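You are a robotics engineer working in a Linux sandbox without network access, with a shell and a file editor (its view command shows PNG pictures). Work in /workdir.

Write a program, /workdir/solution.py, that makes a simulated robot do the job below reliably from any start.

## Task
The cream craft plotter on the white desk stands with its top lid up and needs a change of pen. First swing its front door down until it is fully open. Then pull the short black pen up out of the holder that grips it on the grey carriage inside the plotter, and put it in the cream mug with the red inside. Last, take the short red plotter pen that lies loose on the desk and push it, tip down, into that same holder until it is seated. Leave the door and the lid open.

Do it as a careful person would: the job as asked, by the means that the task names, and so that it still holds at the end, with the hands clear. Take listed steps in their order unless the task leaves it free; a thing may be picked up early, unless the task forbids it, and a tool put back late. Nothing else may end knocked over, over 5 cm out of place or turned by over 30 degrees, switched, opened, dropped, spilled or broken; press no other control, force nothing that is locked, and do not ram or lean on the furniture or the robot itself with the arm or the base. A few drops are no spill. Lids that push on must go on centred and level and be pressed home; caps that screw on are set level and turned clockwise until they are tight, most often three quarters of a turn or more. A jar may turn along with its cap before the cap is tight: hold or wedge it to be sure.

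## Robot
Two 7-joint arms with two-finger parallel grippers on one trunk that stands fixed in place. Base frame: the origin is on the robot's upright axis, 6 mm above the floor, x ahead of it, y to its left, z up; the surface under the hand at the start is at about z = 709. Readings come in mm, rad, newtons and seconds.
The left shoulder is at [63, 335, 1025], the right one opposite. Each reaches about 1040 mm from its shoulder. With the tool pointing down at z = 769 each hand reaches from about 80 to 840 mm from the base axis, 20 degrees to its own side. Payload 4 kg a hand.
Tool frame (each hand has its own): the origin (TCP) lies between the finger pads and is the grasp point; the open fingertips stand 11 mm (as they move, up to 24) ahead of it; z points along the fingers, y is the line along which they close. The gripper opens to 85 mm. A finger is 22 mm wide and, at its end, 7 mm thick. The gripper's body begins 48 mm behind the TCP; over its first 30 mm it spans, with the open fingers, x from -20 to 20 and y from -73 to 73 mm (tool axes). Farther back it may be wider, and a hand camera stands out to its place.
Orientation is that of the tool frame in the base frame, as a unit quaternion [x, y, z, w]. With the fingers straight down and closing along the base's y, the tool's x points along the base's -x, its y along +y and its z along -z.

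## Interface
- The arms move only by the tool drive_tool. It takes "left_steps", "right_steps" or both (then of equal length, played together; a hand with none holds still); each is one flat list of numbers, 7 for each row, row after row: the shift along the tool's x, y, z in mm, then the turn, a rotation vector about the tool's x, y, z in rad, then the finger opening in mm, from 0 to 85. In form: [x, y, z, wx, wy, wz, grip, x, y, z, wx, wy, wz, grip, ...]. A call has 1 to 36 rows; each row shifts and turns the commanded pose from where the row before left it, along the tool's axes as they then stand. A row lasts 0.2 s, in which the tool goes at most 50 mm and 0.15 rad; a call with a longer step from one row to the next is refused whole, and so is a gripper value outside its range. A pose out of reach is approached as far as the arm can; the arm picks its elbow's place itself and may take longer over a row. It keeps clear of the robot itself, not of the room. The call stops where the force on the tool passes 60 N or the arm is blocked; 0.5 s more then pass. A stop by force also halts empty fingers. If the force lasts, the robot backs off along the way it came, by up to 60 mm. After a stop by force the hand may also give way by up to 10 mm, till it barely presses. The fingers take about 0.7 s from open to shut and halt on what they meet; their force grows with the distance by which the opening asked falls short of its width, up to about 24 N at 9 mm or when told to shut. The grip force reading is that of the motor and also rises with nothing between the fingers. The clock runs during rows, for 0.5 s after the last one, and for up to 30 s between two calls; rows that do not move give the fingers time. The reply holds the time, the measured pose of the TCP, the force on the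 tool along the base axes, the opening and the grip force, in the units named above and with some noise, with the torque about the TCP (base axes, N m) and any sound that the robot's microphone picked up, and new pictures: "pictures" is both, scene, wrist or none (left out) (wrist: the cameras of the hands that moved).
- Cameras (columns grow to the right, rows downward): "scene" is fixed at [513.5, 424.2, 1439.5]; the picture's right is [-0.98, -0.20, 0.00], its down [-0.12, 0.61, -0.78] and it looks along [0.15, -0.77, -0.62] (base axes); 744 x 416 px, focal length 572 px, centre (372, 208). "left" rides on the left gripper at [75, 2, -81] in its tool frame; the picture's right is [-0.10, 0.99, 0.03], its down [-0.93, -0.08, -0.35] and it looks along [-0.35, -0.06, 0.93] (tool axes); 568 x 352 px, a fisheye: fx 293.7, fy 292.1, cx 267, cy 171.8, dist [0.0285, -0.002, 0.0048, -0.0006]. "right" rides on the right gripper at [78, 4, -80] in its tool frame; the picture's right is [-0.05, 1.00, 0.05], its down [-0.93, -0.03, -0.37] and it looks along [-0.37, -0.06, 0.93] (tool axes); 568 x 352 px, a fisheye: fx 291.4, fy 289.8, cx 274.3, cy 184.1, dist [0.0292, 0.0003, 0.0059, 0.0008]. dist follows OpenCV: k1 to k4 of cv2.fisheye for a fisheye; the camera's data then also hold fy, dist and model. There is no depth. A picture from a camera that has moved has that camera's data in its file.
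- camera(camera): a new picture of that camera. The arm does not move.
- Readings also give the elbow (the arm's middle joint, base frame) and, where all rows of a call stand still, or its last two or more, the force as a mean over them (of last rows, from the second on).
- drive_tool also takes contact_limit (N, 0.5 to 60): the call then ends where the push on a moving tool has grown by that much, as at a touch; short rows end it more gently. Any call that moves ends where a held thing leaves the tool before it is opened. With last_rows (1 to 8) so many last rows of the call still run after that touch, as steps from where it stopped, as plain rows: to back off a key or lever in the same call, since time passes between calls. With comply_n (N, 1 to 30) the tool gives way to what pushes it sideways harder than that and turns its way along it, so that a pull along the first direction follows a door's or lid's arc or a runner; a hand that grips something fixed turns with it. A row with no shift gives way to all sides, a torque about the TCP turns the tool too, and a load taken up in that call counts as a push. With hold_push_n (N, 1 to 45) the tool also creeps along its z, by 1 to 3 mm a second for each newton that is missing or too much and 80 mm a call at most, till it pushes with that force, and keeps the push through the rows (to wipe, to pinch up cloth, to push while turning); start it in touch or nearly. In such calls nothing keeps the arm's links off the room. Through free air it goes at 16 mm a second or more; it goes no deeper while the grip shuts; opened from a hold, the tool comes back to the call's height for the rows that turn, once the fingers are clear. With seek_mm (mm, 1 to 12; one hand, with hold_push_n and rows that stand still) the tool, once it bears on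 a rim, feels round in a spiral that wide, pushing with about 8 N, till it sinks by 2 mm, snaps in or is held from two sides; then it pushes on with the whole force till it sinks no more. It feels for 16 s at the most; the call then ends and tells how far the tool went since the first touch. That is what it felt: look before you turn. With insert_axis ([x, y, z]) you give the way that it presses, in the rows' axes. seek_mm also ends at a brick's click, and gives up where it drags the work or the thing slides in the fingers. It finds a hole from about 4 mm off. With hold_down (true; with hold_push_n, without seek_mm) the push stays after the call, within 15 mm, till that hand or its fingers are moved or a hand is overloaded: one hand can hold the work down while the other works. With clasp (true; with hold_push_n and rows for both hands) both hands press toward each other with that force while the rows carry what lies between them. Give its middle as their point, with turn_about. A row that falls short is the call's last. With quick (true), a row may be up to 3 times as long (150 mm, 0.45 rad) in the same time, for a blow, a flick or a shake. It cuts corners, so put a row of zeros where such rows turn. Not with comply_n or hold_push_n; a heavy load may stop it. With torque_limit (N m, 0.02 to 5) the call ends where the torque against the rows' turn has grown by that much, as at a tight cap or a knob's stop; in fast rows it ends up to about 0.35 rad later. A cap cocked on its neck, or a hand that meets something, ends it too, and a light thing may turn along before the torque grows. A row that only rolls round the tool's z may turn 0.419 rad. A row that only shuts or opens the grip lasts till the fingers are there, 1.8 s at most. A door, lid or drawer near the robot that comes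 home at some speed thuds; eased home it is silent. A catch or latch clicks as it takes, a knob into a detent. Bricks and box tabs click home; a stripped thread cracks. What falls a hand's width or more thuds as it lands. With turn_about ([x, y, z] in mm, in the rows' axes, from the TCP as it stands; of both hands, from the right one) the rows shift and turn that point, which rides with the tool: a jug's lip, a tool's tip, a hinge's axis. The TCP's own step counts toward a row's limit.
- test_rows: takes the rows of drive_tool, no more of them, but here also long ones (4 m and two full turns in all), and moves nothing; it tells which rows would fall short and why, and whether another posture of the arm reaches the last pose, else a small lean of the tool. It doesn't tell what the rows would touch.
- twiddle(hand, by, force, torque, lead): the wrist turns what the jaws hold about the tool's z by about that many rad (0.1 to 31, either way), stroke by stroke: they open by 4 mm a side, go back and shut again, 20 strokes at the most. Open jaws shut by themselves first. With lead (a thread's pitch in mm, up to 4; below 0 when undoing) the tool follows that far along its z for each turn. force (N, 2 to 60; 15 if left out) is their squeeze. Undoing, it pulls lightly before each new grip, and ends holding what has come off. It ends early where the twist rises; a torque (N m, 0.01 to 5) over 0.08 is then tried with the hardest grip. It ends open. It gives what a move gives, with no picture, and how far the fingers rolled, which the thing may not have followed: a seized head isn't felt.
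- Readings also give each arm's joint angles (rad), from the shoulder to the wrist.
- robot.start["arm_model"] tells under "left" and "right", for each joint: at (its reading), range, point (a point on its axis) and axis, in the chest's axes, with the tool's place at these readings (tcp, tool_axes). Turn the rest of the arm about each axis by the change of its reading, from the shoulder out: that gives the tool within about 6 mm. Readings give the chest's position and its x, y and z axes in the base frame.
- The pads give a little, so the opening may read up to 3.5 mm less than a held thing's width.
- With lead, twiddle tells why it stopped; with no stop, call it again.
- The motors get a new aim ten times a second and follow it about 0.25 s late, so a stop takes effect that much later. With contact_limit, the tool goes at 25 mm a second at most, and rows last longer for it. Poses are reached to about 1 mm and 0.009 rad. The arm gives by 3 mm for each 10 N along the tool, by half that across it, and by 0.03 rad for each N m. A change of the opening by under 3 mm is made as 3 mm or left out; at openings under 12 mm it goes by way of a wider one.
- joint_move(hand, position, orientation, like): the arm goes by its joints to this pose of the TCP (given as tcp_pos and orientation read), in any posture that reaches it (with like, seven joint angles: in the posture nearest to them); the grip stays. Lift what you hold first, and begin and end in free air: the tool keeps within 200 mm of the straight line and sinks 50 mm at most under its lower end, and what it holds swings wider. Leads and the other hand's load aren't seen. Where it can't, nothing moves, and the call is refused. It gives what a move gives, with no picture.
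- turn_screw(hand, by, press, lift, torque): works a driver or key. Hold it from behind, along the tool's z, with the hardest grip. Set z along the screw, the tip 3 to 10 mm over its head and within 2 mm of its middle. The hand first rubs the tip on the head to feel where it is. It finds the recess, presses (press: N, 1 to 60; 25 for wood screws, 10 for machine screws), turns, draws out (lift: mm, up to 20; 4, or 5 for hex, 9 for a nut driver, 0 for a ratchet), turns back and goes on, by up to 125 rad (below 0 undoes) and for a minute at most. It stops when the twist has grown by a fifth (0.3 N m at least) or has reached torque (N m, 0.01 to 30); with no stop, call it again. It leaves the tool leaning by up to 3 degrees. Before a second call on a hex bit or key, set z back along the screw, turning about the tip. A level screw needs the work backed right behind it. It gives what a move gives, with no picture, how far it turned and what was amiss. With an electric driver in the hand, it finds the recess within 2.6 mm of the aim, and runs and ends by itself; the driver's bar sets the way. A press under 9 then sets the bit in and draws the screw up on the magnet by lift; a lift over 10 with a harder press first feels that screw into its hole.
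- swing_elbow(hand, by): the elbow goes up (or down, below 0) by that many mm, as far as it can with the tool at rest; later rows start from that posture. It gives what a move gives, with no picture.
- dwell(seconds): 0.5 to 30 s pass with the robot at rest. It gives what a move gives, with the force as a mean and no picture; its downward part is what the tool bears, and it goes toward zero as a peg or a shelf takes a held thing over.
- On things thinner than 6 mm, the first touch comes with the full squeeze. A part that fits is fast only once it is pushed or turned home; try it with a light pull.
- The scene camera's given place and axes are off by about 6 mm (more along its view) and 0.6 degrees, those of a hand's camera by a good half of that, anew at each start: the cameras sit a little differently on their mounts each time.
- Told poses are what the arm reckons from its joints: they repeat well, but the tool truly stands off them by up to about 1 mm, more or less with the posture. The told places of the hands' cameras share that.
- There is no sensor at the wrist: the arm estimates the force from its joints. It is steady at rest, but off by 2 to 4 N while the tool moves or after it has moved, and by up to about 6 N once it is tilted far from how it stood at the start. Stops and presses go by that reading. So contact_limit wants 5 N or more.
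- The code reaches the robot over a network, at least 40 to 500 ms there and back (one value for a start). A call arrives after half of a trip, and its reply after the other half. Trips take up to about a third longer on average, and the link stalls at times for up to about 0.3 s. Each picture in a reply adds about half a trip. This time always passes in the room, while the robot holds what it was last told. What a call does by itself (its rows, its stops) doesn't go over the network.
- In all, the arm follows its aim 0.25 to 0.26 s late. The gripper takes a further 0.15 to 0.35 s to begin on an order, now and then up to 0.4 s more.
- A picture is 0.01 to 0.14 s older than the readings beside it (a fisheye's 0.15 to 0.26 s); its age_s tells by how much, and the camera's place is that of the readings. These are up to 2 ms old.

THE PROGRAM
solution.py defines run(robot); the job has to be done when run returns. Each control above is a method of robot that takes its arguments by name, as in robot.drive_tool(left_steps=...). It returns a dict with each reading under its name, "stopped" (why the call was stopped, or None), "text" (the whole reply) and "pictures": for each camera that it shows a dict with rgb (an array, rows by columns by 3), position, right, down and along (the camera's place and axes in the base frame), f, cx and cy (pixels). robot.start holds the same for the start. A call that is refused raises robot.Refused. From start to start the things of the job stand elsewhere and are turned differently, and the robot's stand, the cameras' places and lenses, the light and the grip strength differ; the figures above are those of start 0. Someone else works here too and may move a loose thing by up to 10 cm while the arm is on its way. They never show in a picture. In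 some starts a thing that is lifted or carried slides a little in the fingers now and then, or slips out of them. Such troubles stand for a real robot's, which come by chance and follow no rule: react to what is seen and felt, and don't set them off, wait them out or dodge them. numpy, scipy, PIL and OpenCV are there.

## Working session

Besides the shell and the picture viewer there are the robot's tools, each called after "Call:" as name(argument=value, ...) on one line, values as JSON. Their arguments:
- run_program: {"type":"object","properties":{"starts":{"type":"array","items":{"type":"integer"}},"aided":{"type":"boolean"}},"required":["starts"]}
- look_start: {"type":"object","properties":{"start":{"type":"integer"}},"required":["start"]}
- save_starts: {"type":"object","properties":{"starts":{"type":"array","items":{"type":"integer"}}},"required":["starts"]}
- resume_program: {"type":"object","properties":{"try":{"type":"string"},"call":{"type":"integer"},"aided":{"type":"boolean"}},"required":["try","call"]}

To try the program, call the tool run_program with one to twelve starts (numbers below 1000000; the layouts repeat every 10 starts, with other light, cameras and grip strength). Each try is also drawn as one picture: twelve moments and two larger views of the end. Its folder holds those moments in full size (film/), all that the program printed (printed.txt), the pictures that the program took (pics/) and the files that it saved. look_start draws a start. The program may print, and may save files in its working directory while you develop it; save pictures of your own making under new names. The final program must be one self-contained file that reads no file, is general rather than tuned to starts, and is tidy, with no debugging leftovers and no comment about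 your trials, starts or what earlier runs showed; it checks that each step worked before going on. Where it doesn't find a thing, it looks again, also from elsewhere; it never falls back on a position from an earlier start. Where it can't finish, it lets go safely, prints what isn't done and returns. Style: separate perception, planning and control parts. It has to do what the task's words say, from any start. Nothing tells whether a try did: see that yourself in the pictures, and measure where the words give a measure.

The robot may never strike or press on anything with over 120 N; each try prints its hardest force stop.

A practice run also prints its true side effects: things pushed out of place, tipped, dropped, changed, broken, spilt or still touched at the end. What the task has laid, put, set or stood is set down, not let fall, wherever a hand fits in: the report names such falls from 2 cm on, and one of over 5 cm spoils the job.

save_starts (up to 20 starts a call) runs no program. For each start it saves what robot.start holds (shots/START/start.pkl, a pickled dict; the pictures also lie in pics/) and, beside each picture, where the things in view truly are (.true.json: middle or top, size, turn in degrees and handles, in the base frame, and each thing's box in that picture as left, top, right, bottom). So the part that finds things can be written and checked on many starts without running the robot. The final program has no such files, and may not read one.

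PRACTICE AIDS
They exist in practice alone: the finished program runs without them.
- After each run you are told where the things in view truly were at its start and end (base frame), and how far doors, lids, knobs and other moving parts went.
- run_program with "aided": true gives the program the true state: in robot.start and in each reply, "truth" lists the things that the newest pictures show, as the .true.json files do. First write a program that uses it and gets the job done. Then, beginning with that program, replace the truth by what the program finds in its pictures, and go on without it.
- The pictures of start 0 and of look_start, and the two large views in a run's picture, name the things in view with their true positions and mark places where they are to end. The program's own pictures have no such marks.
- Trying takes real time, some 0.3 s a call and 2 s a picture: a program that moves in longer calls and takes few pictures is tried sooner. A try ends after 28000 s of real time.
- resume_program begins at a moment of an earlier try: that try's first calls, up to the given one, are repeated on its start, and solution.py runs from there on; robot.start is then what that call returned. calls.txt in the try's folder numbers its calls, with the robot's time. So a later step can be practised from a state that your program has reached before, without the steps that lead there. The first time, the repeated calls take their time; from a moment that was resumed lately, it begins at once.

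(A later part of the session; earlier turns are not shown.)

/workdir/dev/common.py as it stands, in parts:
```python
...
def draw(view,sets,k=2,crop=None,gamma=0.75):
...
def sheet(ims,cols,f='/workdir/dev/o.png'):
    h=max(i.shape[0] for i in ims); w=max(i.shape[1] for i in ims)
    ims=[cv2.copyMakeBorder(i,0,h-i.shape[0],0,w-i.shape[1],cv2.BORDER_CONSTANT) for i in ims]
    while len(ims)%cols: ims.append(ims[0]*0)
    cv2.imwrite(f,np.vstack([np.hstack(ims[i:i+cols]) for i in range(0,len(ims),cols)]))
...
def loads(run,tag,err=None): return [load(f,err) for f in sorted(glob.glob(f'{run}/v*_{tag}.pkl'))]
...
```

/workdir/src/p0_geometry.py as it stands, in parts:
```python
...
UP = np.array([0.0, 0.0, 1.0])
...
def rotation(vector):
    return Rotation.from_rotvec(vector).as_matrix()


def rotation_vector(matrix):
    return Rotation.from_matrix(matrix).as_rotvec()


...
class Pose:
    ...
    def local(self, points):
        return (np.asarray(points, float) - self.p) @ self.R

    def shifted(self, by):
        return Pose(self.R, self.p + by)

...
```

```bash
cd /workdir && cut -c1-210 runs/012_start1/log.txt | grep -v " pic "
```

```text
    find_mat [658.3  92.4 676.4  -0.1 284.6 398.3] [0.59] 0.2s
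#4 t=4 l unwind<survey<attempt p=[526.  135.6 993.2] F=[-2  0  0] o=85.1 ez=1385 q=0.7 0.5 0.5 1.4 -0.3 1.3 0.2
#5 t=7 r unwind<survey<attempt p=[ 414.9 -197.  1095.5] F=[-1  0 -1] o=85.1 ez=1439 q=0.9 0.2 0.7 1.5 -0.1 1.5 0.1
#7 t=10 r move<travel<use p=[-461.  -526.6  453.9] F=[-1 -1 -1] o=85.1 ez=1441 q=0.7 -0.2 0.9 1.7 0.1 1.6 0.2
#8 t=11 r move<travel<use p=[-461.6 -525.7  452.8] F=[ 0 -1 -1] o=85.1 ez=1442 q=0.7 -0.1 0.9 1.7 0.1 1.6 0.2
#10 t=13 l move<travel<calibrate p=[-184.4   13.9  232.1] F=[-2  2 -2] o=85.1 ez=1355 q=0.9 0.7 0.6 1.6 -0.4 0.5 -0.1
#11 t=14 l move<travel<calibrate p=[-184.2   12.9  230.7] F=[-2  2 -1] o=85.1 ez=1354 q=0.9 0.7 0.6 1.6 -0.4 0.5 -0.1
#14 t=16 l move<travel<calibrate p=[-179.6  -34.9  298.4] F=[-2  0 -1] o=85.1 ez=1314 q=1.4 0.8 1.1 1.7 -0.3 0.3 -0.5
#16 t=19 l raise_elbow<travel<calibrate p=[-179.5  -34.8  298.2] F=[-2 -1 -2] o=85.1 ez=1361 q=1.2 0.6 0.6 1.7 0.8 0.4 -1.5
#18 t=21 l move<travel<calibrate p=[-238.2   -8.7  210.3] F=[-1  1 -1] o=85.1 ez=1042 q=1.7 1.5 1.4 2.3 0.3 -0.7 -1.8
#19 t=22 l move<travel<calibrate p=[-240.3   -7.7  209. ] F=[-2  1  0] o=85.1 ez=1038 q=1.7 1.5 1.4 2.3 0.3 -0.7 -1.8
    mount_error [ 1.2  1.6  2.7  0.  -0.  -0. ] [0.99] 0.6s
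    refine_mat [652.1  84.7 684.4  -0.1 273.7 396.1] [1.0] 0.1s
#21 t=27 l raise_elbow<travel<locate_plotter p=[-228.8   -0.   201.4] F=[-3  0 -1] o=85.1 ez=1297 q=1.1 0.9 0.3 2.2 -0.7 -1.0 -0.2
#23 t=29 l move<travel<locate_plotter p=[-116.8   -4.8  208.7] F=[-2  0 -2] o=85.1 ez=1303 q=0.9 0.8 0.4 1.9 -0.6 -0.6 -0.0
#24 t=30 l move<travel<locate_plotter p=[-118.    -6.1  207.4] F=[-1  0 -1] o=85.1 ez=1302 q=0.9 0.8 0.4 1.9 -0.6 -0.6 -0.0
    find_plotter [801.8  55.  684.7] yaw -4.1 scale [97.4 97.3 97.3] door -0.0 [0.99] 2.5s
#27 t=35 l move<travel<locate_mug p=[-280.5 -177.4  276.7] F=[-2  1 -1] o=85.1 ez=1392 q=0.4 0.5 -0.3 2.0 0.5 -0.3 -0.1
#30 t=37 l move<travel<locate_mug p=[-245.5 -245.   227.9] F=[-2  1 -1] o=85.1 ez=1356 q=0.9 0.7 0.1 1.6 0.1 0.2 -0.2
    find_mug Mug(mouth=array([ 528., -196.,  782.]), radius=np.float64(40.75739665156545)) [1.0, 0.38, 0.32, 1.0, 0.39, 0.33] 0.4s
#32 t=39 l set_jaws<pry_door<open_door p=[-245.4 -245.   228.1] F=[-2  1 -1] o=60.5 ez=1356 q=0.9 0.7 0.1 1.6 0.1 0.2 -0.2
#34 t=43 l move<travel<pry_door p=[ -5.3 165.3 182. ] F=[-2  0 -3] o=60.5 ez=1297 q=0.2 0.9 -0.1 1.4 0.9 0.4 1.2
#35 t=44 l move<travel<pry_door p=[ -5.4 164.3 181.4] F=[-2  1  0] o=60.5 ez=1297 q=0.2 0.9 -0.1 1.4 0.9 0.4 1.1
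#36 t=48 l feel<pry_door<open_door p=[ -5.  163.4 111.3] F=[-1  0  0] o=60.5 ez=1260 q=0.3 1.0 0.1 1.4 1.0 0.2 1.0
#37 t=50 l set_jaws<pry_door<open_door p=[ -5.1 163.4 111.3] F=[-1  0  0] o=40.3 ez=1260 q=0.3 1.0 0.1 1.4 1.0 0.2 1.0
#38 t=54 l move<pry_door<open_door p=[-14.3 168.7 111.9] F=[-1  0 -2] o=40.3 ez=1247 q=-0.2 1.0 -0.5 1.4 1.2 0.2 1.5
#39 t=56 l set_jaws<pry_door<open_door p=[-14.3 168.5 111.9] F=[-1  0 -2] o=60.5 ez=1247 q=-0.2 1.0 -0.5 1.4 1.2 0.2 1.5
#40 t=60 l feel<pry_door<open_door p=[-63.7 168.   95.6] F=[-1 -2 -1] o=60.5 ez=1281 q=0.1 0.9 0.0 1.7 1.0 -0.2 1.4
#41 t=62 l move<pry_door<open_door p=[-64.1 167.9 175.4] F=[-2  0 -1] o=60.5 ez=1311 q=-0.2 0.8 -0.5 1.6 1.2 0.1 1.4
#42 t=63 l set_jaws<open_door<attempt p=[-64.2 168.1 175.3] F=[-2  0 -2] o=85.1 ez=1311 q=-0.2 0.8 -0.5 1.6 1.2 0.1 1.4
#44 t=68 l move<travel<locate_plotter p=[-118.8   -5.7  205.5] F=[-1  2 -1] o=85.1 ez=1310 q=0.8 0.8 0.2 1.9 -0.7 -0.7 0.1
#47 t=70 l move<travel<locate_plotter p=[-101.7   41.7  256.9] F=[-1  1 -3] o=85.1 ez=1367 q=0.1 0.6 -0.2 1.9 0.1 -0.3 0.1
#48 t=71 l move<travel<locate_plotter p=[-102.9   40.3  255.5] F=[ 1  1 -3] o=85.1 ez=1367 q=0.2 0.6 -0.2 1.9 0.0 -0.3 0.1
    find_plotter [801.7  55.8 684.7] yaw -4.2 scale [97.7 97.4 97.4] door 87.4 [1.0] 1.8s
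#51 t=75 l move<travel<inspect_holder p=[  -1.9 -100.7  111.7] F=[-3  0 -1] o=85.1 ez=1213 q=0.4 1.1 -0.1 1.4 -0.1 -0.4 0.2
#54 t=77 l move<travel<inspect_holder p=[ -1.9 -74.2 107.6] F=[-1  0 -1] o=85.1 ez=1126 q=-0.1 1.3 -0.7 1.4 0.6 -0.4 0.4
#55 t=78 l move<travel<inspect_holder p=[ -3.1 -74.2 106.1] F=[ 0  1 -1] o=85.1 ez=1125 q=-0.1 1.3 -0.7 1.4 0.6 -0.4 0.4
#57 t=80 l raise_elbow<travel<inspect_holder p=[ -2.9 -74.9 106. ] F=[-1  0  0] o=85.1 ez=1165 q=0.1 1.2 -0.3 1.4 0.7 -0.6 -0.1
#59 t=82 l move<travel<inspect_holder p=[ -41.6 -109.2  101.2] F=[-1  1 -2] o=85.1 ez=1133 q=0.5 1.3 -0.2 1.5 -0.4 -1.2 0.3
    find_holder [851.  -73.4 752.9] [0.7] 0.4s
    find_holder_pen [850.9 -73.5 751.8] dir [  -0.   -0. -100.] s 0.974 [0.82] 0.1s
    find_holder_pen None [0.01] 0.2s
    plan_taking cost 0.7 arm y 335 [] 0.7s
#61 t=86 l set_jaws<pull_out<stow_black_pen p=[ -41.7 -109.3  101.1] F=[-1  1 -2] o=21.6 ez=1133 q=0.5 1.3 -0.2 1.5 -0.4 -1.2 0.3
#63 t=88 l move<travel<pull_out p=[  2.1 -98.1 153.3] F=[-1  1  0] o=21.6 ez=1241 q=0.3 1.0 -0.2 1.4 -0.3 -0.2 0.4
#65 t=92 l feel<pull_out<stow_black_pen p=[  45.4 -121.2  107.6] F=[-1  2  0] o=21.6 ez=1179 q=0.4 1.2 -0.2 1.1 -0.3 -0.1 0.4
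#66 t=94 l set_jaws<grasp<pull_out p=[  45.4 -120.6  107.8] F=[-1  3 -1] o=10.4 ez=1180 q=0.4 1.2 -0.2 1.1 -0.3 -0.1 0.4
#67 t=96 l move<pull_out<stow_black_pen p=[  46.4 -119.   166.2] F=[-2  2 -3] o=10.4 ez=1219 q=0.4 1.1 -0.1 1.1 -0.3 -0.1 0.4
#68 t=98 l move<pull_out<stow_black_pen p=[-35.7 -82.3 165.3] F=[-1  1 -1] o=10.4 ez=1270 q=0.3 1.0 -0.2 1.5 -0.2 -0.3 0.4
#71 t=102 l move<travel<stow_black_pen p=[-247.7 -279.5  196.5] F=[-1  0  0] o=10.4 ez=1294 q=1.0 0.9 0.3 1.1 -0.3 0.8 0.2
    find_mug Mug(mouth=array([ 528.2, -195.4,  782. ]), radius=np.float64(40.73163251458855)) [0.96] 0.0s
#73 t=108 l feel<stow_black_pen<attempt p=[-249.5 -278.4   83. ] F=[-3 -1  0] o=10.4 ez=1246 q=0.9 1.0 0.2 1.2 -0.3 0.6 0.2
#74 t=109 l set_jaws<release<stow_black_pen p=[-249.7 -278.5   83.1] F=[-3 -1  0] o=17.3 ez=1246 q=0.9 1.0 0.2 1.2 -0.3 0.6 0.2
#75 t=112 l move<stow_black_pen<attempt p=[-247.5 -279.   197. ] F=[-2  0 -2] o=17.3 ez=1294 q=1.0 0.9 0.3 1.1 -0.3 0.8 0.2
#76 t=113 l move<stow_black_pen<attempt p=[-248.1 -278.9  195.7] F=[-2  0 -1] o=17.3 ez=1293 q=1.0 0.9 0.3 1.1 -0.3 0.8 0.2
#77 t=115 l set_jaws<stow_black_pen<attempt p=[-248.  -278.9  196.1] F=[-2  0 -1] o=85.1 ez=1293 q=1.0 0.9 0.3 1.1 -0.3 0.8 0.2
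#80 t=119 l move<travel<inspect_holder p=[ -3.1 -99.5 112.6] F=[-1 -2 -1] o=85.1 ez=1212 q=0.4 1.1 -0.2 1.4 -0.2 -0.4 0.3
#83 t=121 l move<travel<inspect_holder p=[ -3.5 -75.5 108.3] F=[0 1 0] o=85.1 ez=1114 q=-0.1 1.4 -0.8 1.4 0.5 -0.4 0.5
#84 t=122 l move<travel<inspect_holder p=[ -3.8 -74.4 106.9] F=[0 1 0] o=85.1 ez=1113 q=-0.1 1.4 -0.8 1.4 0.5 -0.4 0.5
#86 t=124 l raise_elbow<travel<inspect_holder p=[ -3.8 -74.4 107. ] F=[-2  0  1] o=85.1 ez=1167 q=0.1 1.2 -0.3 1.4 0.7 -0.6 -0.1
#88 t=126 l move<travel<inspect_holder p=[ -41.8 -109.6  101.4] F=[ 0  3 -1] o=85.1 ez=1136 q=0.6 1.3 -0.1 1.5 -0.4 -1.2 0.3
    find_holder [850.7 -73.7 752.5] [0.74] 0.4s
    find_holder_pen None [0.39] 0.1s
    find_holder_pen None [0.03] 0.1s
#91 t=131 l move<travel<locate_pen p=[-356.3 -314.7  176.4] F=[-1  1 -1] o=85.1 ez=1321 q=0.6 0.8 -0.4 1.6 -0.2 0.3 0.8
#92 t=132 l move<travel<locate_pen p=[-356.9 -314.3  174.2] F=[-1  1 -2] o=85.1 ez=1322 q=0.6 0.8 -0.4 1.6 -0.2 0.3 0.8
    find_lying_pen [ 415.8 -310.1  692.8] dir [22.3 97.2  7.8] s 0.965 [0.98, 0.85] 0.1s
    plan_taking cost 2.1 arm y -335 [] 1.2s
#95 t=139 l move<travel<use p=[-499.7  343.4  446.3] F=[-2  0 -1] o=85.1 ez=1445 q=-0.1 -0.1 0.2 1.7 0.0 1.6 0.3
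#96 t=140 l move<travel<use p=[-497.2  344.9  444.9] F=[-3 -1 -2] o=85.1 ez=1445 q=-0.1 -0.1 0.2 1.7 0.0 1.6 0.4
#98 t=144 r move<travel<calibrate p=[-182.1   29.6  224.6] F=[-1 -1 -1] o=85.1 ez=1286 q=1.1 0.9 0.6 1.1 -0.1 0.9 -0.8
#99 t=145 r move<travel<calibrate p=[-184.1   30.9  227.4] F=[-1 -1 -2] o=85.1 ez=1287 q=1.1 0.9 0.6 1.1 -0.1 0.9 -0.8
#102 t=147 r move<travel<calibrate p=[-182.5  -15.4  288.4] F=[-1  0 -1] o=85.1 ez=1336 q=1.4 0.7 0.9 1.7 0.1 0.2 -0.8
#105 t=149 r move<travel<calibrate p=[-207.1  -36.7  226. ] F=[ 0  0 -1] o=85.1 ez=1260 q=1.5 1.0 1.0 2.0 -0.0 -0.4 -0.9
    mount_error [-4.3 -6.3 -1.6  0.  -0.  -0. ] [0.99] 0.5s
#107 t=152 r raise_elbow<travel<pick_up p=[-207.2  -36.7  225.7] F=[-1  0 -1] o=85.1 ez=1325 q=1.2 0.8 0.5 2.0 -0.7 -0.5 0.0
#109 t=157 r move<travel<pick_up p=[-362.8 -420.4  150.8] F=[-1  1  0] o=85.1 ez=1397 q=0.4 0.5 0.6 2.2 -0.6 0.7 -1.1
#110 t=158 r move<travel<pick_up p=[-362.1 -419.6  149.8] F=[0 0 0] o=85.1 ez=1395 q=0.4 0.5 0.7 2.2 -0.6 0.7 -1.1
    find_lying_pen [ 415.  -309.8  692.8] dir [22.4 97.1  7.7] s 0.964 [0.99, 0.77] 0.2s
#112 t=161 r set_jaws<pick_up<bring p=[-362.1 -419.5  150. ] F=[0 0 0] o=21.6 ez=1395 q=0.4 0.5 0.7 2.2 -0.6 0.7 -1.1
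#113 t=162 r move<pick_up<bring p=[-362.7 -420.2   60.2] F=[ 0  0 -1] o=21.6 ez=1348 q=0.2 0.7 0.4 2.2 -0.9 0.4 -0.8
    find_lying_pen [ 415.8 -310.1  692.8] dir [22.6 97.1  7.3] s 0.958 [0.99, 0.75] 0.2s
#115 t=167 r feel<pick_up<bring p=[-361.  -419.3   25.3] F=[0 0 0] o=21.6 ez=1324 q=0.1 0.8 0.3 2.2 -1.0 0.3 -0.7 !! stopped in row 20 (right hand): the force on the tool changed by as much as was asked; the co
#116 t=168 r move<pick_up<bring p=[-361.1 -419.3   25.5] F=[ 0  0 -1] o=21.6 ez=1325 q=0.1 0.8 0.3 2.2 -1.0 0.3 -0.7
#117 t=170 r set_jaws<grasp<pick_up p=[-361.1 -419.3   25.6] F=[ 0  0 -1] o=10.4 ez=1325 q=0.1 0.8 0.3 2.2 -1.0 0.3 -0.7
#119 t=172 r move<pick_up<bring p=[-362.3 -419.6   70.9] F=[-1  0 -1] o=10.4 ez=1355 q=0.2 0.7 0.4 2.2 -0.9 0.4 -0.9
#122 t=177 r move<travel<seat_red_pen p=[-24.5 -96.8 156.8] F=[-3  0 -1] o=9.9 ez=865 q=1.3 1.9 1.7 1.1 -0.3 0.6 -1.7
#123 t=178 r move<travel<seat_red_pen p=[-25.3 -94.2 156.7] F=[-2  0 -2] o=9.9 ez=866 q=1.3 1.9 1.7 1.1 -0.3 0.6 -1.7
#125 t=181 r move<seat_red_pen<attempt p=[  40.5 -119.   142.3] F=[-2  0 -2] o=9.9 ez=860 q=1.1 2.0 1.7 1.0 -0.3 0.6 -1.7
#127 t=184 r feel<seat_red_pen<attempt p=[  40.8 -119.1   96.1] F=[-2  0  0] o=9.9 ez=833 q=1.1 2.0 1.8 0.9 -0.3 0.7 -1.8
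#129 t=186 r set_jaws<release<seat_red_pen p=[  40.8 -119.1   96.1] F=[-2  0 -2] o=16.8 ez=833 q=1.1 2.0 1.8 0.9 -0.3 0.7 -1.8
#130 t=189 r move<seat_red_pen<attempt p=[-26.  -94.7 156.9] F=[-2 -1 -1] o=16.8 ez=867 q=1.3 1.9 1.7 1.1 -0.3 0.6 -1.7
#131 t=191 r set_jaws<inspect_holder<seat_red_pen p=[-25.7 -94.9 156. ] F=[-1 -1 -1] o=85.1 ez=869 q=1.3 1.9 1.7 1.1 -0.3 0.6 -1.7
#132 t=196 r raise_elbow<travel<inspect_holder p=[-25.9 -94.1 156.6] F=[-2  0  0] o=85.1 ez=1081 q=1.0 1.4 0.4 1.1 1.5 1.1 -2.6
#134 t=198 r move<travel<inspect_holder p=[ -4.8 -98.  105.2] F=[-1  0 -1] o=85.1 ez=1173 q=0.7 1.2 0.2 1.1 1.3 0.7 -2.1
#137 t=199 r move<travel<inspect_holder p=[-14.1 -87.   99.7] F=[-1  0 -2] o=85.1 ez=1120 q=0.8 1.3 0.2 1.0 1.3 0.9 -2.2
#140 t=201 r move<travel<inspect_holder p=[-40.7 -98.9  93.4] F=[-2  0 -2] o=85.1 ez=1098 q=1.0 1.4 0.4 1.4 1.8 0.9 -2.9
    find_holder [851.4 -73.2 751.9] [0.8] 0.4s
    find_holder_pen None [0.26] 0.1s
    find_holder_pen [852.4 -73.9 753.7] dir [  -0.   -0. -100.] s 0.974 [0.97] 0.1s
#142 t=204 r set_jaws<seat_red_pen<attempt p=[-40.6 -98.9  93.4] F=[-2  0 -2] o=0.0 ez=1098 q=1.0 1.4 0.4 1.4 1.8 0.9 -2.9
#144 t=205 r move<travel<seat_red_pen p=[  -5.8 -100.6  147.2] F=[-2  0 -3] o=0.0 ez=1117 q=0.9 1.3 0.4 1.1 1.5 0.9 -2.5
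#145 t=206 r move<travel<seat_red_pen p=[  -6.1 -102.4  146.3] F=[-1  0 -2] o=0.0 ez=1116 q=0.9 1.3 0.4 1.1 1.5 1.0 -2.5
#146 t=208 r move<seat_red_pen<attempt p=[  51.4 -122.1  131.7] F=[-3  0 -2] o=0.0 ez=1084 q=0.8 1.4 0.4 1.0 1.5 0.9 -2.4
#147 t=212 r feel<seat_red_pen<attempt p=[  51.6 -120.2  114.4] F=[-2  1 10] o=0.0 ez=1064 q=0.8 1.5 0.4 0.9 1.5 0.9 -2.4
#148 t=215 r move<seat_red_pen<attempt p=[  -7.1 -102.6  138. ] F=[-1 -1 -2] o=0.0 ez=1113 q=0.9 1.4 0.4 1.1 1.5 0.9 -2.5
#149 t=216 r move<seat_red_pen<attempt p=[  -5.  -100.9  146.7] F=[-2 -1 -2] o=0.0 ez=1116 q=0.9 1.3 0.4 1.1 1.5 0.9 -2.5
#150 t=218 r set_jaws<inspect_holder<seat_red_pen p=[  -5.  -101.1  146.3] F=[-2  0 -2] o=85.1 ez=1115 q=0.9 1.3 0.4 1.1 1.5 0.9 -2.5
#152 t=220 r move<travel<inspect_holder p=[ -4.9 -97.5 105.1] F=[-1  0 -2] o=85.1 ez=1172 q=0.7 1.2 0.2 1.1 1.3 0.7 -2.1
#155 t=221 r move<travel<inspect_holder p=[-12.6 -86.3  98.9] F=[-1  1 -2] o=85.1 ez=1118 q=0.8 1.3 0.2 1.0 1.3 0.9 -2.2
#158 t=223 r move<travel<inspect_holder p=[-41.4 -97.8  93. ] F=[-1  0 -1] o=85.1 ez=1096 q=1.0 1.4 0.5 1.4 1.8 0.9 -2.9
    find_holder [850.9 -73.6 751.9] [0.81] 0.4s
    find_holder_pen None [0.38] 0.1s
    find_holder_pen [850.4 -74.5 744.5] dir [  -0.   -0. -100.] s 0.974 [0.92] 0.1s
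#161 t=230 r move<travel p=[-436.9 -522.8  446.5] F=[ 1  2 -1] o=85.1 ez=1444 q=0.2 -0.1 0.5 1.7 0.0 1.6 0.3
#162 t=231 r move<travel p=[-436.3 -524.9  445.6] F=[ 1  2 -1] o=85.1 ez=1444 q=0.2 -0.1 0.5 1.7 0.0 1.6 0.3
```

View /workdir/runs/012_start1/film.png

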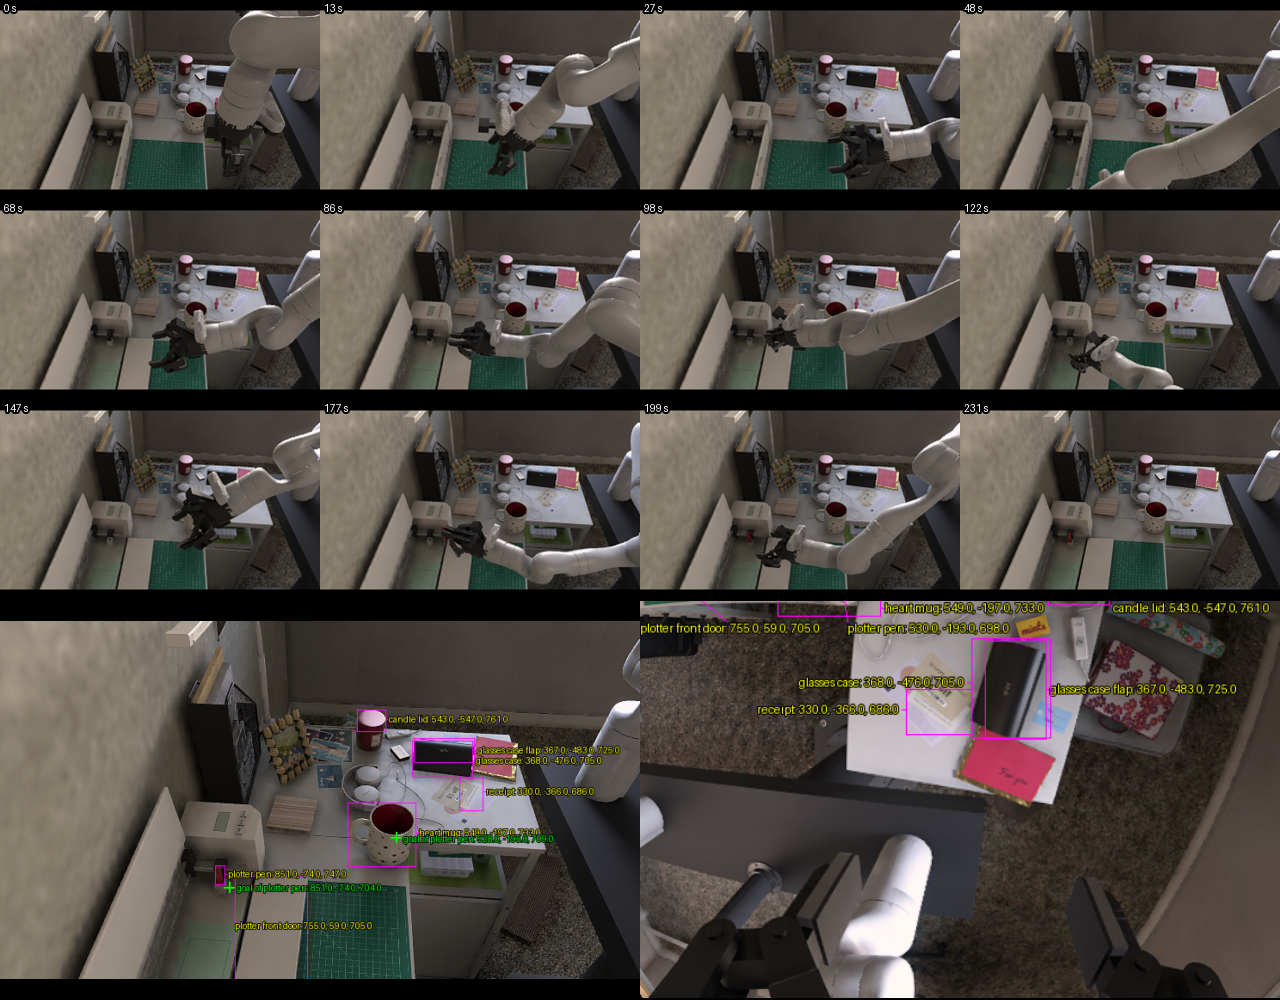

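```bash
cd /workdir && sed -n '122,131p;144,148p' runs/012_start1/calls.txt | cut -c1-160; cat > dev/t.py <<'E'
exec(open('/workdir/dev/common.py').read())
for v in loads('runs/012_start1','*'):
    if int(v.file.split('/')[-1][1:4])>120 or 'v060' in v.file: print(v.file[-24:],[ (p['centre'],p['tilt']) for p in v.d['pens'] if p['centre'][0]>700],v.T.get('plotter pen holder',{}).get('now'),v.T.get('pen holder',{}).get('top'))
print(v.T.get('plotter pen holder'),v.T.get('pen holder'),[t for k,t in v.T.items() if 'goal' in k])
E
python3 dev/t.py; tail -n 40 runs/005_start3/printed.txt | cut -c1-200
```

```text
122 177.4 s drive_tool
123 178.4 s drive_tool
124 178.5 s camera
125 180.6 s drive_tool
126 180.6 s camera
127 184.5 s drive_tool
128 184.6 s camera
129 186.3 s drive_tool
130 189.1 s drive_tool
131 191.1 s drive_tool
144 205.3 s drive_tool
145 206.3 s drive_tool
146 208.3 s drive_tool
147 212.3 s drive_tool
148 214.7 s drive_tool
1/v060_inspectholder.pkl [([851.0, -74.0, 752.0], 0)] -0.0 [851.0, -74.0, 712.0]
art1/v124_seatredpen.pkl [([787.0, -44.0, 817.0], 1)] -0.0 [851.0, -74.0, 712.0]
art1/v126_seatredpen.pkl [([851.0, -73.0, 803.0], 1)] -0.0 [851.0, -74.0, 712.0]
art1/v128_seatredpen.pkl [([852.0, -73.0, 757.0], 1)] 8.3 [852.0, -73.0, 704.0]
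1/v135_inspectholder.pkl [([852.0, -73.0, 757.0], 1)] 8.3 [852.0, -73.0, 704.0]
1/v138_inspectholder.pkl [([852.0, -73.0, 757.0], 1)] 8.3 [852.0, -73.0, 704.0]
1/v141_inspectholder.pkl [([852.0, -73.0, 757.0], 1)] 8.3 [852.0, -73.0, 704.0]
1/v153_inspectholder.pkl [([851.0, -74.0, 747.0], 2)] 8.2 [851.0, -74.0, 704.0]
1/v156_inspectholder.pkl [([851.0, -74.0, 747.0], 2)] 8.2 [851.0, -74.0, 704.0]
1/v159_inspectholder.pkl [([851.0, -74.0, 747.0], 2)] 8.2 [851.0, -74.0, 704.0]
{'name': 'plotter pen holder', 'centre': [851.0, -74.0, 730.0], 'moves': 'slides', 'axis': [0.0, 0.0, -1.0], 'now': 8.2, 'shut_open': [0.0, 8.0]} {'name': 'pen holder', 'top': [851.0, -74.0, 704.0], 'size': [11.0, 11.0], 'yaw': -94.0} []
t=26.7 l p=[853.9 -16.7 841.3] err=[ 0.26  0.31 -0.08] F=[ 2.1 -1.1  0.9] M=[0.14 0.45 0.28] open=10.5 gf=39.2 stop=None left_mean force: [1.74, -1.32, -0.19] right_mean force: [-0.48, 1.67, 0.04]
    {'slider': 0.1, 'pen holder': -0.0, 'carriage': 0.1} [([863.0, -20.0, 801.0], 0, -88.0), ([445.0, -248.0, 730.0], 95, 8.0)]
t=28.1 l p=[853.1 -16.7 844.6] err=[-0.54  0.31  0.22] F=[ 0.3 -0.5  0.5] M=[-0.04  0.25  0.3 ] open=10.5 gf=38.4 stop=None left_mean force: [0.35, -1.29, 0.38] right_mean force: [-0.42, 1.64, 0.03]
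    {'slider': 0.0, 'pen holder': -0.0, 'carriage': 0.1} [([862.0, -20.0, 804.0], 0, -88.0), ([445.0, -248.0, 730.0], 95, 8.0)]
t=29.7 l p=[853.7 -18.1 852.6] err=[ 0.06 -1.09  0.22] F=[ 1.1 -1.1 -0.2] M=[-0.01  0.18  0.37] open=10.5 gf=39.1 stop=None left_mean force: [1.33, -0.47, -0.03] right_mean force: [-0.43, 1.6, -0.06]
    {'slider': -0.0, 'pen holder': -0.0, 'carriage': -0.0} [([863.0, -21.0, 812.0], 0, -88.0), ([445.0, -248.0, 730.0], 95, 8.0)]
t=31.4 l p=[853.7 -15.8 862.2] err=[ 0.06  1.21 -0.18] F=[ 1.8 -2.5  1.3] M=[0.2  0.36 0.48] open=10.5 gf=38.5 stop=None left_mean force: [1.45, -2.47, 1.1] right_mean force: [-0.48, 1.6, -0.09]
    {'slider': 0.1, 'carriage': 0.0, 'pen holder': -0.0} [([863.0, -19.0, 822.0], 0, -88.0), ([445.0, -248.0, 730.0], 95, 8.0)]
t=33.4 l p=[853.7 -17.9 877.7] err=[ 0.06 -0.89  0.32] F=[ 0.5 -1.6  0.2] M=[-0.03  0.16  0.38] open=10.5 gf=38.4 stop=None left_mean force: [0.37, -1.7, 0.04] right_mean force: [-0.5, 1.62, -0.11]
    {'slider': 0.1, 'carriage': 0.0, 'pen holder': -0.0} [([863.0, -21.0, 838.0], 0, -88.0), ([445.0, -248.0, 730.0], 95, 8.0)]
t=35.9 l p=[853.8 -17.  902.8] err=[0.16 0.01 0.42] F=[ 1.7 -2.8 -0.7] M=[0.14 0.15 0.5 ] open=10.5 gf=39.1 stop=None left_mean force: [1.57, -2.61, -0.59] right_mean force: [-0.51, 1.65, -0.14]
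    {'slider': 0.1, 'carriage': 0.0, 'pen holder': -0.0} [([863.0, -20.0, 863.0], 0, -88.0), ([445.0, -248.0, 730.0], 95, 8.0)]
t=38.1 l p=[803.3 -19.4 900.4] err=[-0.38 -0.39 -1.98] F=[ 2.6 -1.5  1.5] M=[-0.02  0.53  0.37] open=10.5 gf=39.0 stop=None
t=39.3 l p=[854.5 -16.7 883.4] err=[0.86 0.31 1.02] F=[ 0.8 -0.5  0.6] M=[-0.08  0.11  0.19] open=10.5 gf=39.1 stop=None
t=41.0 l p=[853.3 -16.9 872.2] err=[-0.34  0.11 -0.18] F=[ 1.2 -2.   1.1] M=[0.14 0.32 0.3 ] open=10.5 gf=38.5 stop=None left_mean force: [0.97, -2.05, 0.81] right_mean force: [-0.72, 0.76, -0.05]
    {'slider': 0.1, 'carriage': 0.0, 'pen holder': -0.0} [([863.0, -20.0, 832.0], 0, -88.0), ([445.0, -248.0, 730.0], 95, 8.0)]
t=43.5 l p=[853.3 -17.3 863. ] err=[-0.34 -0.29  0.62] F=[ 0.4 -0.6  1. ] M=[0.07 0.28 0.1 ] open=10.5 gf=38.8 stop=None left_mean force: [0.62, -1.44, 0.83] right_mean force: [-0.7, 0.72, -0.05]
    {'slider': 0.1, 'carriage': 0.0, 'pen holder': -0.0} [([863.0, -20.0, 823.0], 0, -88.0), ([445.0, -248.0, 730.0], 95, 8.0)]
t=45.3 l p=[853.9 -17.3 852.2] err=[ 0.26 -0.29 -0.18] F=[ 0.8 -2.5  0.1] M=[0.04 0.17 0.51] open=10.5 gf=38.6 stop=None left_mean force: [1.04, -2.37, 0.21] right_mean force: [-0.66, 0.76, -0.02]
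    {'slider': 0.2, 'pen holder': -0.0, 'carriage': 0.2} [([863.0, -20.0, 812.0], 0, -88.0), ([445.0, -248.0, 730.0], 95, 8.0)]
t=47.1 l p=[853.3 -16.  842.2] err=[-0.34  1.01 -0.18] F=[ 1.4 -1.4  1.6] M=[-0.05  0.48  0.36] open=10.5 gf=39.4 stop=None left_mean force: [1.68, -1.42, 1.54] right_mean force: [-0.67, 0.78, -0.07]
    {'slider': 0.4, 'pen holder': -0.0, 'carriage': 0.4} [([863.0, -19.0, 802.0], 0, -88.0), ([445.0, -248.0, 730.0], 95, 8.0)]
t=48.6 l p=[853.3 -17.2 837.3] err=[-0.34 -0.19 -0.08] F=[ 0.5 -2.2  1.3] M=[0.02 0.4  0.51] open=10.5 gf=38.7 stop=None left_mean force: [0.61, -2.16, 1.14] right_mean force: [-0.7, 0.74, -0.11]
    {'slider': 0.3, 'pen holder': -0.0, 'carriage': 0.3} [([863.0, -20.0, 797.0], 0, -88.0), ([445.0, -248.0, 730.0], 95, 8.0)]
t=50.2 l p=[853.7 -17.2 832.5] err=[ 0.06 -0.19  0.12] F=[ 0.5 -1.5  1. ] M=[-0.01  0.33  0.39] open=10.5 gf=39.0 stop=None left_mean force: [0.75, -1.59, 0.96] right_mean force: [-0.72, 0.74, -0.18]
    {'slider': 0.4, 'pen holder': 0.0, 'carriage': -0.0} [([863.0, -20.0, 793.0], 0, -88.0), ([445.0, -248.0, 730.0], 95, 8.0)]
t=51.6 l p=[853.9 -17.8 830.8] err=[ 0.26 -0.79  1.42] F=[ 0.4 -3.2  3.9] M=[0.03 0.25 0.61] open=10.5 gf=39.2 stop=None left_mean force: [0.31, -2.71, 3.15] right_mean force: [-0.71, 0.7, -0.21]
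    {'slider': 0.5, 'pen holder': 1.1, 'carriage': 0.0} [([863.0, -20.0, 791.0], 0, -88.0), ([445.0, -248.0, 730.0], 95, 8.0)]
t=53.1 l p=[854.3 -17.1 830. ] err=[ 0.66 -0.09  3.62] F=[ 0.3 -2.7  7.2] M=[-0.01  0.21  0.58] open=10.5 gf=38.9 stop=None left_mean force: [0.4, -2.91, 7.27] right_mean force: [-0.71, 0.71, -0.21]
    {'slider': 0.6, 'pen holder': 1.9, 'carriage': 0.3} [([864.0, -20.0, 790.0], 0, -88.0), ([445.0, -248.0, 730.0], 95, 8.0)]
t=54.7 l p=[854.7 -16.1 826. ] err=[1.06 0.91 2.62] F=[ 0.9 -3.3  6.9] M=[-0.11  0.12  0.72] open=10.5 gf=38.6 stop=None left_mean force: [0.75, -3.03, 7.79] right_mean force: [-0.88, 0.85, -0.13]
    {'slider': 1.4, 'pen holder': 5.9, 'carriage': 0.3} [([864.0, -19.0, 786.0], 0, -88.0), ([445.0, -248.0, 730.0], 95, 8.0)]
t=56.3 l p=[855.  -15.9 825.8] err=[1.36 1.11 5.42] F=[-1.  -1.5 12.2] M=[0.02 0.12 0.71] open=10.5 gf=39.1 stop=None left_mean force: [-0.74, -1.72, 12.12] right_mean force: [-0.93, 0.86, -0.1]
    {'slider': 1.6, 'pen holder': 6.0, 'carriage': 0.3} [([865.0, -19.0, 786.0], 0, -88.0), ([445.0, -248.0, 730.0], 95, 8.0)]
t=58.0 l p=[854.6 -16.2 825.7] err=[0.96 0.81 8.32] F=[-2.2  0.2 19.4] M=[0.08 0.18 0.64] open=10.5 gf=39.1 stop=None left_mean force: [-2.27, 0.15, 19.29] right_mean force: [-0.91, 0.84, -0.09]
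    {'slider': 1.4, 'pen holder': 6.2, 'carriage': 0.1} [([864.0, -19.0, 786.0], 1, -88.0), ([445.0, -248.0, 730.0], 95, 8.0)]
t=59.7 l p=[854.9 -16.4 825.7] err=[ 1.26  0.61 -6.68] F=[ 0.2  0.4 13.5] M=[-0.08 -0.06  0.54] open=10.5 gf=38.3 stop=None left_mean force: [0.12, 0.27, 13.61] right_mean force: [-0.93, 0.78, -0.05]
    {'slider': 1.6, 'pen holder': 6.2, 'carriage': -0.0} [([865.0, -19.0, 786.0], 0, -88.0), ([445.0, -248.0, 730.0], 95, 8.0)]
t=62.6 l p=[855.5 -12.9 824.4] err=None F=[ 1.7  0.5 -0.1] M=[0.14 0.16 0.3 ] open=35.5 gf=0.0 stop=None left_mean force: [1.25, -0.01, 0.85] right_mean force: [-1.39, 1.47, -0.02]
    {'slider': -1.7, 'pen holder': 5.4, 'carriage': -0.0} [([861.0, -19.0, 787.0], 3, -91.0), ([445.0, -248.0, 730.0], 95, 8.0)]
```

```bash
cd /workdir
cat > dev/exp0.py <<'E'
np.set_printoptions(precision=1, suppress=True, linewidth=170)
class X:
    def __init__(s, robot, h, grip=0.):
        s.robot, s.h, s.grip = robot, h, grip; s.r = dict(robot.start); s.r.update(robot.camera(camera=h)); s.cmd = s.pose
    @property
    def pose(s): return Pose(Rotation.from_quat(s.r[s.h+'_orientation']).as_matrix(), np.array(s.r[s.h+'_tcp_pos']))
    def go(s, *targets, step=4., turn=0.1, still=3, tag='', **k):
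        rows = []
        for b in targets:
            a = s.cmd; w = rotation_vector(a.R.T @ b.R); n = 1 + int(max(np.linalg.norm(b.p-a.p)/step, np.linalg.norm(w)/turn) - 1e-6)
            P = [Pose(a.R @ rotation(w*i/n), a.p + (b.p-a.p)*i/n) for i in range(n+1)]
            rows += [[*p.local(q.p), *rotation_vector(p.R.T @ q.R), s.grip] for p, q in zip(P, P[1:])]; s.cmd = b
        rows += [[0]*6 + [s.grip]] * still
        while rows:
            s.r.update(s.robot.drive_tool(**{s.h+'_steps': [float(v) for r in rows[:36] for v in r]}, **k)); rows = rows[36:]
        s.show(tag)
    def dz(s, d, **k): s.go(s.cmd.shifted(d*UP), tag='dz%+.0f' % d, **k)
    def truth(s):
        T = {t['name']: t for t in s.r['truth']}; H = T.get('pen holder')
        pens = [t for t in s.r['truth'] if t['name'] == 'plotter pen' and t['tilt'] < 40]
        return T, H, pens
    def show(s, tag):
        T, H, pens = s.truth()
        print(tag, s.pose.p, 'lag %.1f' % (s.pose.p[2]-s.cmd.p[2]), 'F', np.array(s.r.get(s.h+'_mean force', s.r[s.h+'_contact_force'])), 'o', s.r[s.h+'_opening'], 'hold', T.get('plotter pen holder', {}).get('now'), 'sl', T.get('plotter slider', {}).get('now'),
              [(p['centre'][2], p['centre'][2]-H['top'][2] if H else None, p['tilt']) for p in pens], s.r['stopped'] or '', [l for l in s.r['text'].split('\n') if 'sound' in l or 'click' in l] or '')
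E
cat > dev/exp1.py <<'E'
def run(robot):
    x = X(robot, 'right'); x.dz(0); x.dz(-18)
    for i in range(9): x.dz(-4)
    for i in range(3): x.dz(-2)
    for i in range(7): x.dz(3)
E
cat src/p0_geometry.py dev/exp0.py dev/exp1.py > solution.py
```

```text
(no output)
```

Call:
resume_program(try="012_start1", call=125, aided=true)

```text
start 1: the program ran to its end; ended at 211 s after 22 calls; force stops 0; side effects: plot pen red is still touched; picture: runs/013_start1/film.png
truly, at the start (base frame, mm): plotter front door middle [802.0, 55.0, 750.0], turned to 0.0 degrees (shut 0.0, open 88.0); plotter pen middle [851.0, -74.0, 752.0], turned -94.0 degrees; heart mug middle [549.0, -197.0, 733.0], turned -5.0 degrees; plotter pen middle [416.0, -311.0, 692.0], turned -15.0 degrees; pen holder top [851.0, -74.0, 712.0], turned -94.0 degrees; grid craft mat middle [652.0, 85.0, 686.0], turned -94.0 degrees; tablet cover middle [678.0, 403.0, 695.0], turned to -0.0 degrees (shut 0.0, open 150.0); vinyl scraper card middle [883.0, 259.0, 789.0], turned -101.0 degrees; weeding pick middle [898.0, 239.0, 805.0], turned -109.0 degrees; plotter lid middle [929.0, 46.0, 870.0], turned to 92.0 degrees (shut 0.0, open 92.0); tablet middle [678.0, 403.0, 689.0], turned -99.0 degrees; lamp head middle [841.0, -257.0, 1162.0], turned to 0.0 degrees (shut -20.0, open 35.0); headphone cord middle [459.0, -342.0, 687.0]; plotter power key middle [815.0, -137.0, 811.0], slid to -0.0 (shut 0.0, open 2.0); store flyer middle [328.0, -339.0, 685.0], its own corners [[351.0, -263.0, 685.0], [251.0, -359.0, 685.0], [305.0, -416.0, 685.0], [405.0, -320.0, 685.0]], 100% lying open; birthday coupon middle [352.0, -368.0, 686.0], its own corners [[357.0, -307.0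, 685.0], [295.0, -390.0, 686.0], [346.0, -429.0, 685.0], [409.0, -346.0, 685.0]], 100% lying open
truly, at the end (base frame, mm): plotter front door middle [755.0, 59.0, 705.0], turned to 88.0 degrees (shut 0.0, open 88.0); plotter pen middle [530.0, -193.0, 698.0], turned -144.0 degrees; heart mug middle [549.0, -197.0, 733.0], turned -5.0 degrees; plotter pen middle [852.0, -73.0, 763.0], turned 88.0 degrees; pen holder top [852.0, -73.0, 712.0], turned -94.0 degrees; plotter slider middle [850.0, -96.0, 754.0], slid to 0.5 (shut -32.0, open 32.0); plotter pen holder middle [852.0, -73.0, 738.0], slid to -0.0 (shut 0.0, open 8.0); plotter carriage middle [885.0, -100.0, 757.0], slid to 1.0 (shut 0.0, open 268.0); plotter power key middle [815.0, -137.0, 811.0], slid to -0.0 (shut 0.0, open 2.0); plotter heart key middle [814.0, -158.0, 811.0], slid to -0.0 (shut 0.0, open 2.0); craft plotter middle [870.0, 40.0, 748.0], turned -94.0 degrees; plotter star key middle [812.0, -179.0, 811.0], slid to -0.0 (shut 0.0, open 2.0); plotter lid middle [929.0, 46.0, 870.0], turned to 92.0 degrees (shut 0.0, open 92.0); grid craft mat middle [652.0, 85.0, 686.0], turned -94.0 degrees; stone coaster middle [730.0, -293.0, 690.0], turned -99.0 degrees; sticker book middle [855.0, -346.0, 776.0], turned -94.0 degrees
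truly, parts that move: plotter front door turns from 0 (shut) to 88 (open) degrees: 0 at the start, 0 to 88 on the way, 88 at the end; tablet cover turns from 0 (shut) to 150 (open) degrees: -0 at the start, -0 to -0 on the way, -0 at the end; plotter lid turns from 0 (shut) to 92 (open) degrees: 92 at the start, 92 to 92 on the way, 92 at the end; lamp head turns from -20 (shut) to 35 (open) degrees: 0 at the start, 0 to 0 on the way, 0 at the end; plotter power key slides from 0 (shut) to 2 (open) mm: -0 at the start, -0 to -0 on the way, -0 at the end; glasses case flap turns from 0 (shut) to 140 (open) degrees: -0 at the start, -0 to -0 on the way, -0 at the end; plotter heart key slides from 0 (shut) to 2 (open) mm: -0 at the start, -0 to -0 on the way, -0 at the end; plotter pen holder slides from 0 (shut) to 8 (open) mm: -0 at the start, -0 to 8.3 on the way, -0 at the end
dz+0 [833.1 -66.  826.9] lag -0.1 F [-1.9  0.2 -2. ] o 9.9 hold -0.0 sl -0.4 [(803.0, 91.0, 1)]  
dz-18 [833.3 -66.3 809.3] lag 0.3 F [-2.2 -0.2 -0.6] o 9.9 hold -0.0 sl -0.4 [(785.0, 73.0, 1)]  
dz-4 [833.4 -66.1 805.1] lag 0.1 F [-2.3 -0.2 -0.7] o 9.9 hold 0.4 sl -0.2 [(781.0, 69.0, 1)]  
dz-4 [833.3 -66.  801. ] lag 0.0 F [-2.9 -0.1 -0.7] o 9.9 hold 4.5 sl -0.2 [(777.0, 69.0, 1)]  
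dz-4 [833.1 -66.3 796.9] lag -0.1 F [-3.2  0.1 -0.7] o 9.9 hold 8.3 sl -0.1 [(773.0, 69.0, 1)]  
dz-4 [832.9 -66.3 793.4] lag 0.4 F [-3.2  0.2  0.8] o 9.9 hold 8.3 sl 0.0 [(769.0, 65.0, 1)]  
dz-4 [833.  -66.3 788.9] lag -0.1 F [-2.7  0.5  1.2] o 9.9 hold 8.3 sl 0.0 [(765.0, 61.0, 1)]  
dz-4 [832.9 -66.  785. ] lag 0.0 F [-2.2  0.9  1.2] o 9.9 hold 8.3 sl -0.0 [(761.0, 57.0, 1)]  
dz-4 [833.1 -66.1 781.5] lag 0.5 F [-2.6  0.8  1.4] o 9.9 hold 8.3 sl -0.0 [(757.0, 53.0, 1)]  
dz-4 [832.9 -66.3 778.4] lag 1.4 F [-3.1  0.9  2.7] o 9.9 hold 8.3 sl -0.0 [(754.0, 50.0, 1)]  
dz-4 [832.8 -65.5 778.1] lag 5.1 F [-3.5  0.5  6.6] o 9.9 hold 8.3 sl 0.1 [(754.0, 50.0, 1)]  
dz-2 [833.5 -64.9 778.1] lag 7.1 F [-3.5  0.4  7.3] o 9.9 hold 8.3 sl 0.3 [(754.0, 50.0, 1)]  
dz-2 [834.  -64.9 778. ] lag 9.0 F [-3.6  0.6  9.2] o 9.9 hold 8.3 sl 0.9 [(754.0, 50.0, 1)]  
dz-2 [833.8 -64.9 777.8] lag 10.8 F [-3.2  0.5 11.2] o 9.9 hold 8.3 sl 0.7 [(754.0, 50.0, 2)]  
dz+3 [833.4 -64.9 777.9] lag 7.9 F [-2.7  0.8  8.4] o 9.9 hold 8.3 sl 0.3 [(754.0, 50.0, 1)]  
dz+3 [833.7 -64.9 778.1] lag 5.1 F [-2.9  0.8  6.3] o 9.9 hold 8.2 sl 0.6 [(754.0, 50.0, 1)]  
dz+3 [833.8 -65.  778.3] lag 2.3 F [-2.6  1.   3.2] o 9.9 hold 8.0 sl 0.6 [(754.0, 50.0, 1)]  
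dz+3 [833.6 -65.8 778.6] lag -0.4 F [-2.5  1.4  0.4] o 9.9 hold 7.8 sl 0.5 [(754.0, 49.0, 1)]  
dz+3 [833.8 -66.2 781.6] lag -0.4 F [-3.   0.3 -1.8] o 9.9 hold 4.9 sl 0.5 [(757.0, 49.0, 1)]  
dz+3 [833.7 -66.2 784.6] lag -0.4 F [-2.6  0.3 -1.9] o 9.9 hold 1.6 sl 0.5 [(761.0, 50.0, 1)]  
dz+3 [833.7 -66.  787.4] lag -0.6 F [-2.4  0.6 -3.5] o 9.9 hold -0.0 sl 0.5 [(763.0, 51.0, 1)]
```

```bash
cd /workdir
cat > dev/t.py <<'E'
exec(open('/workdir/dev/common.py').read())
V=loads('runs/012_start1','inspectholder')
sheet([draw(v,[],2.2,(np.array([851,-74,745.]),100,150)) for v in V],6)
E
python3 dev/t.py
```

```text
(no output)
```

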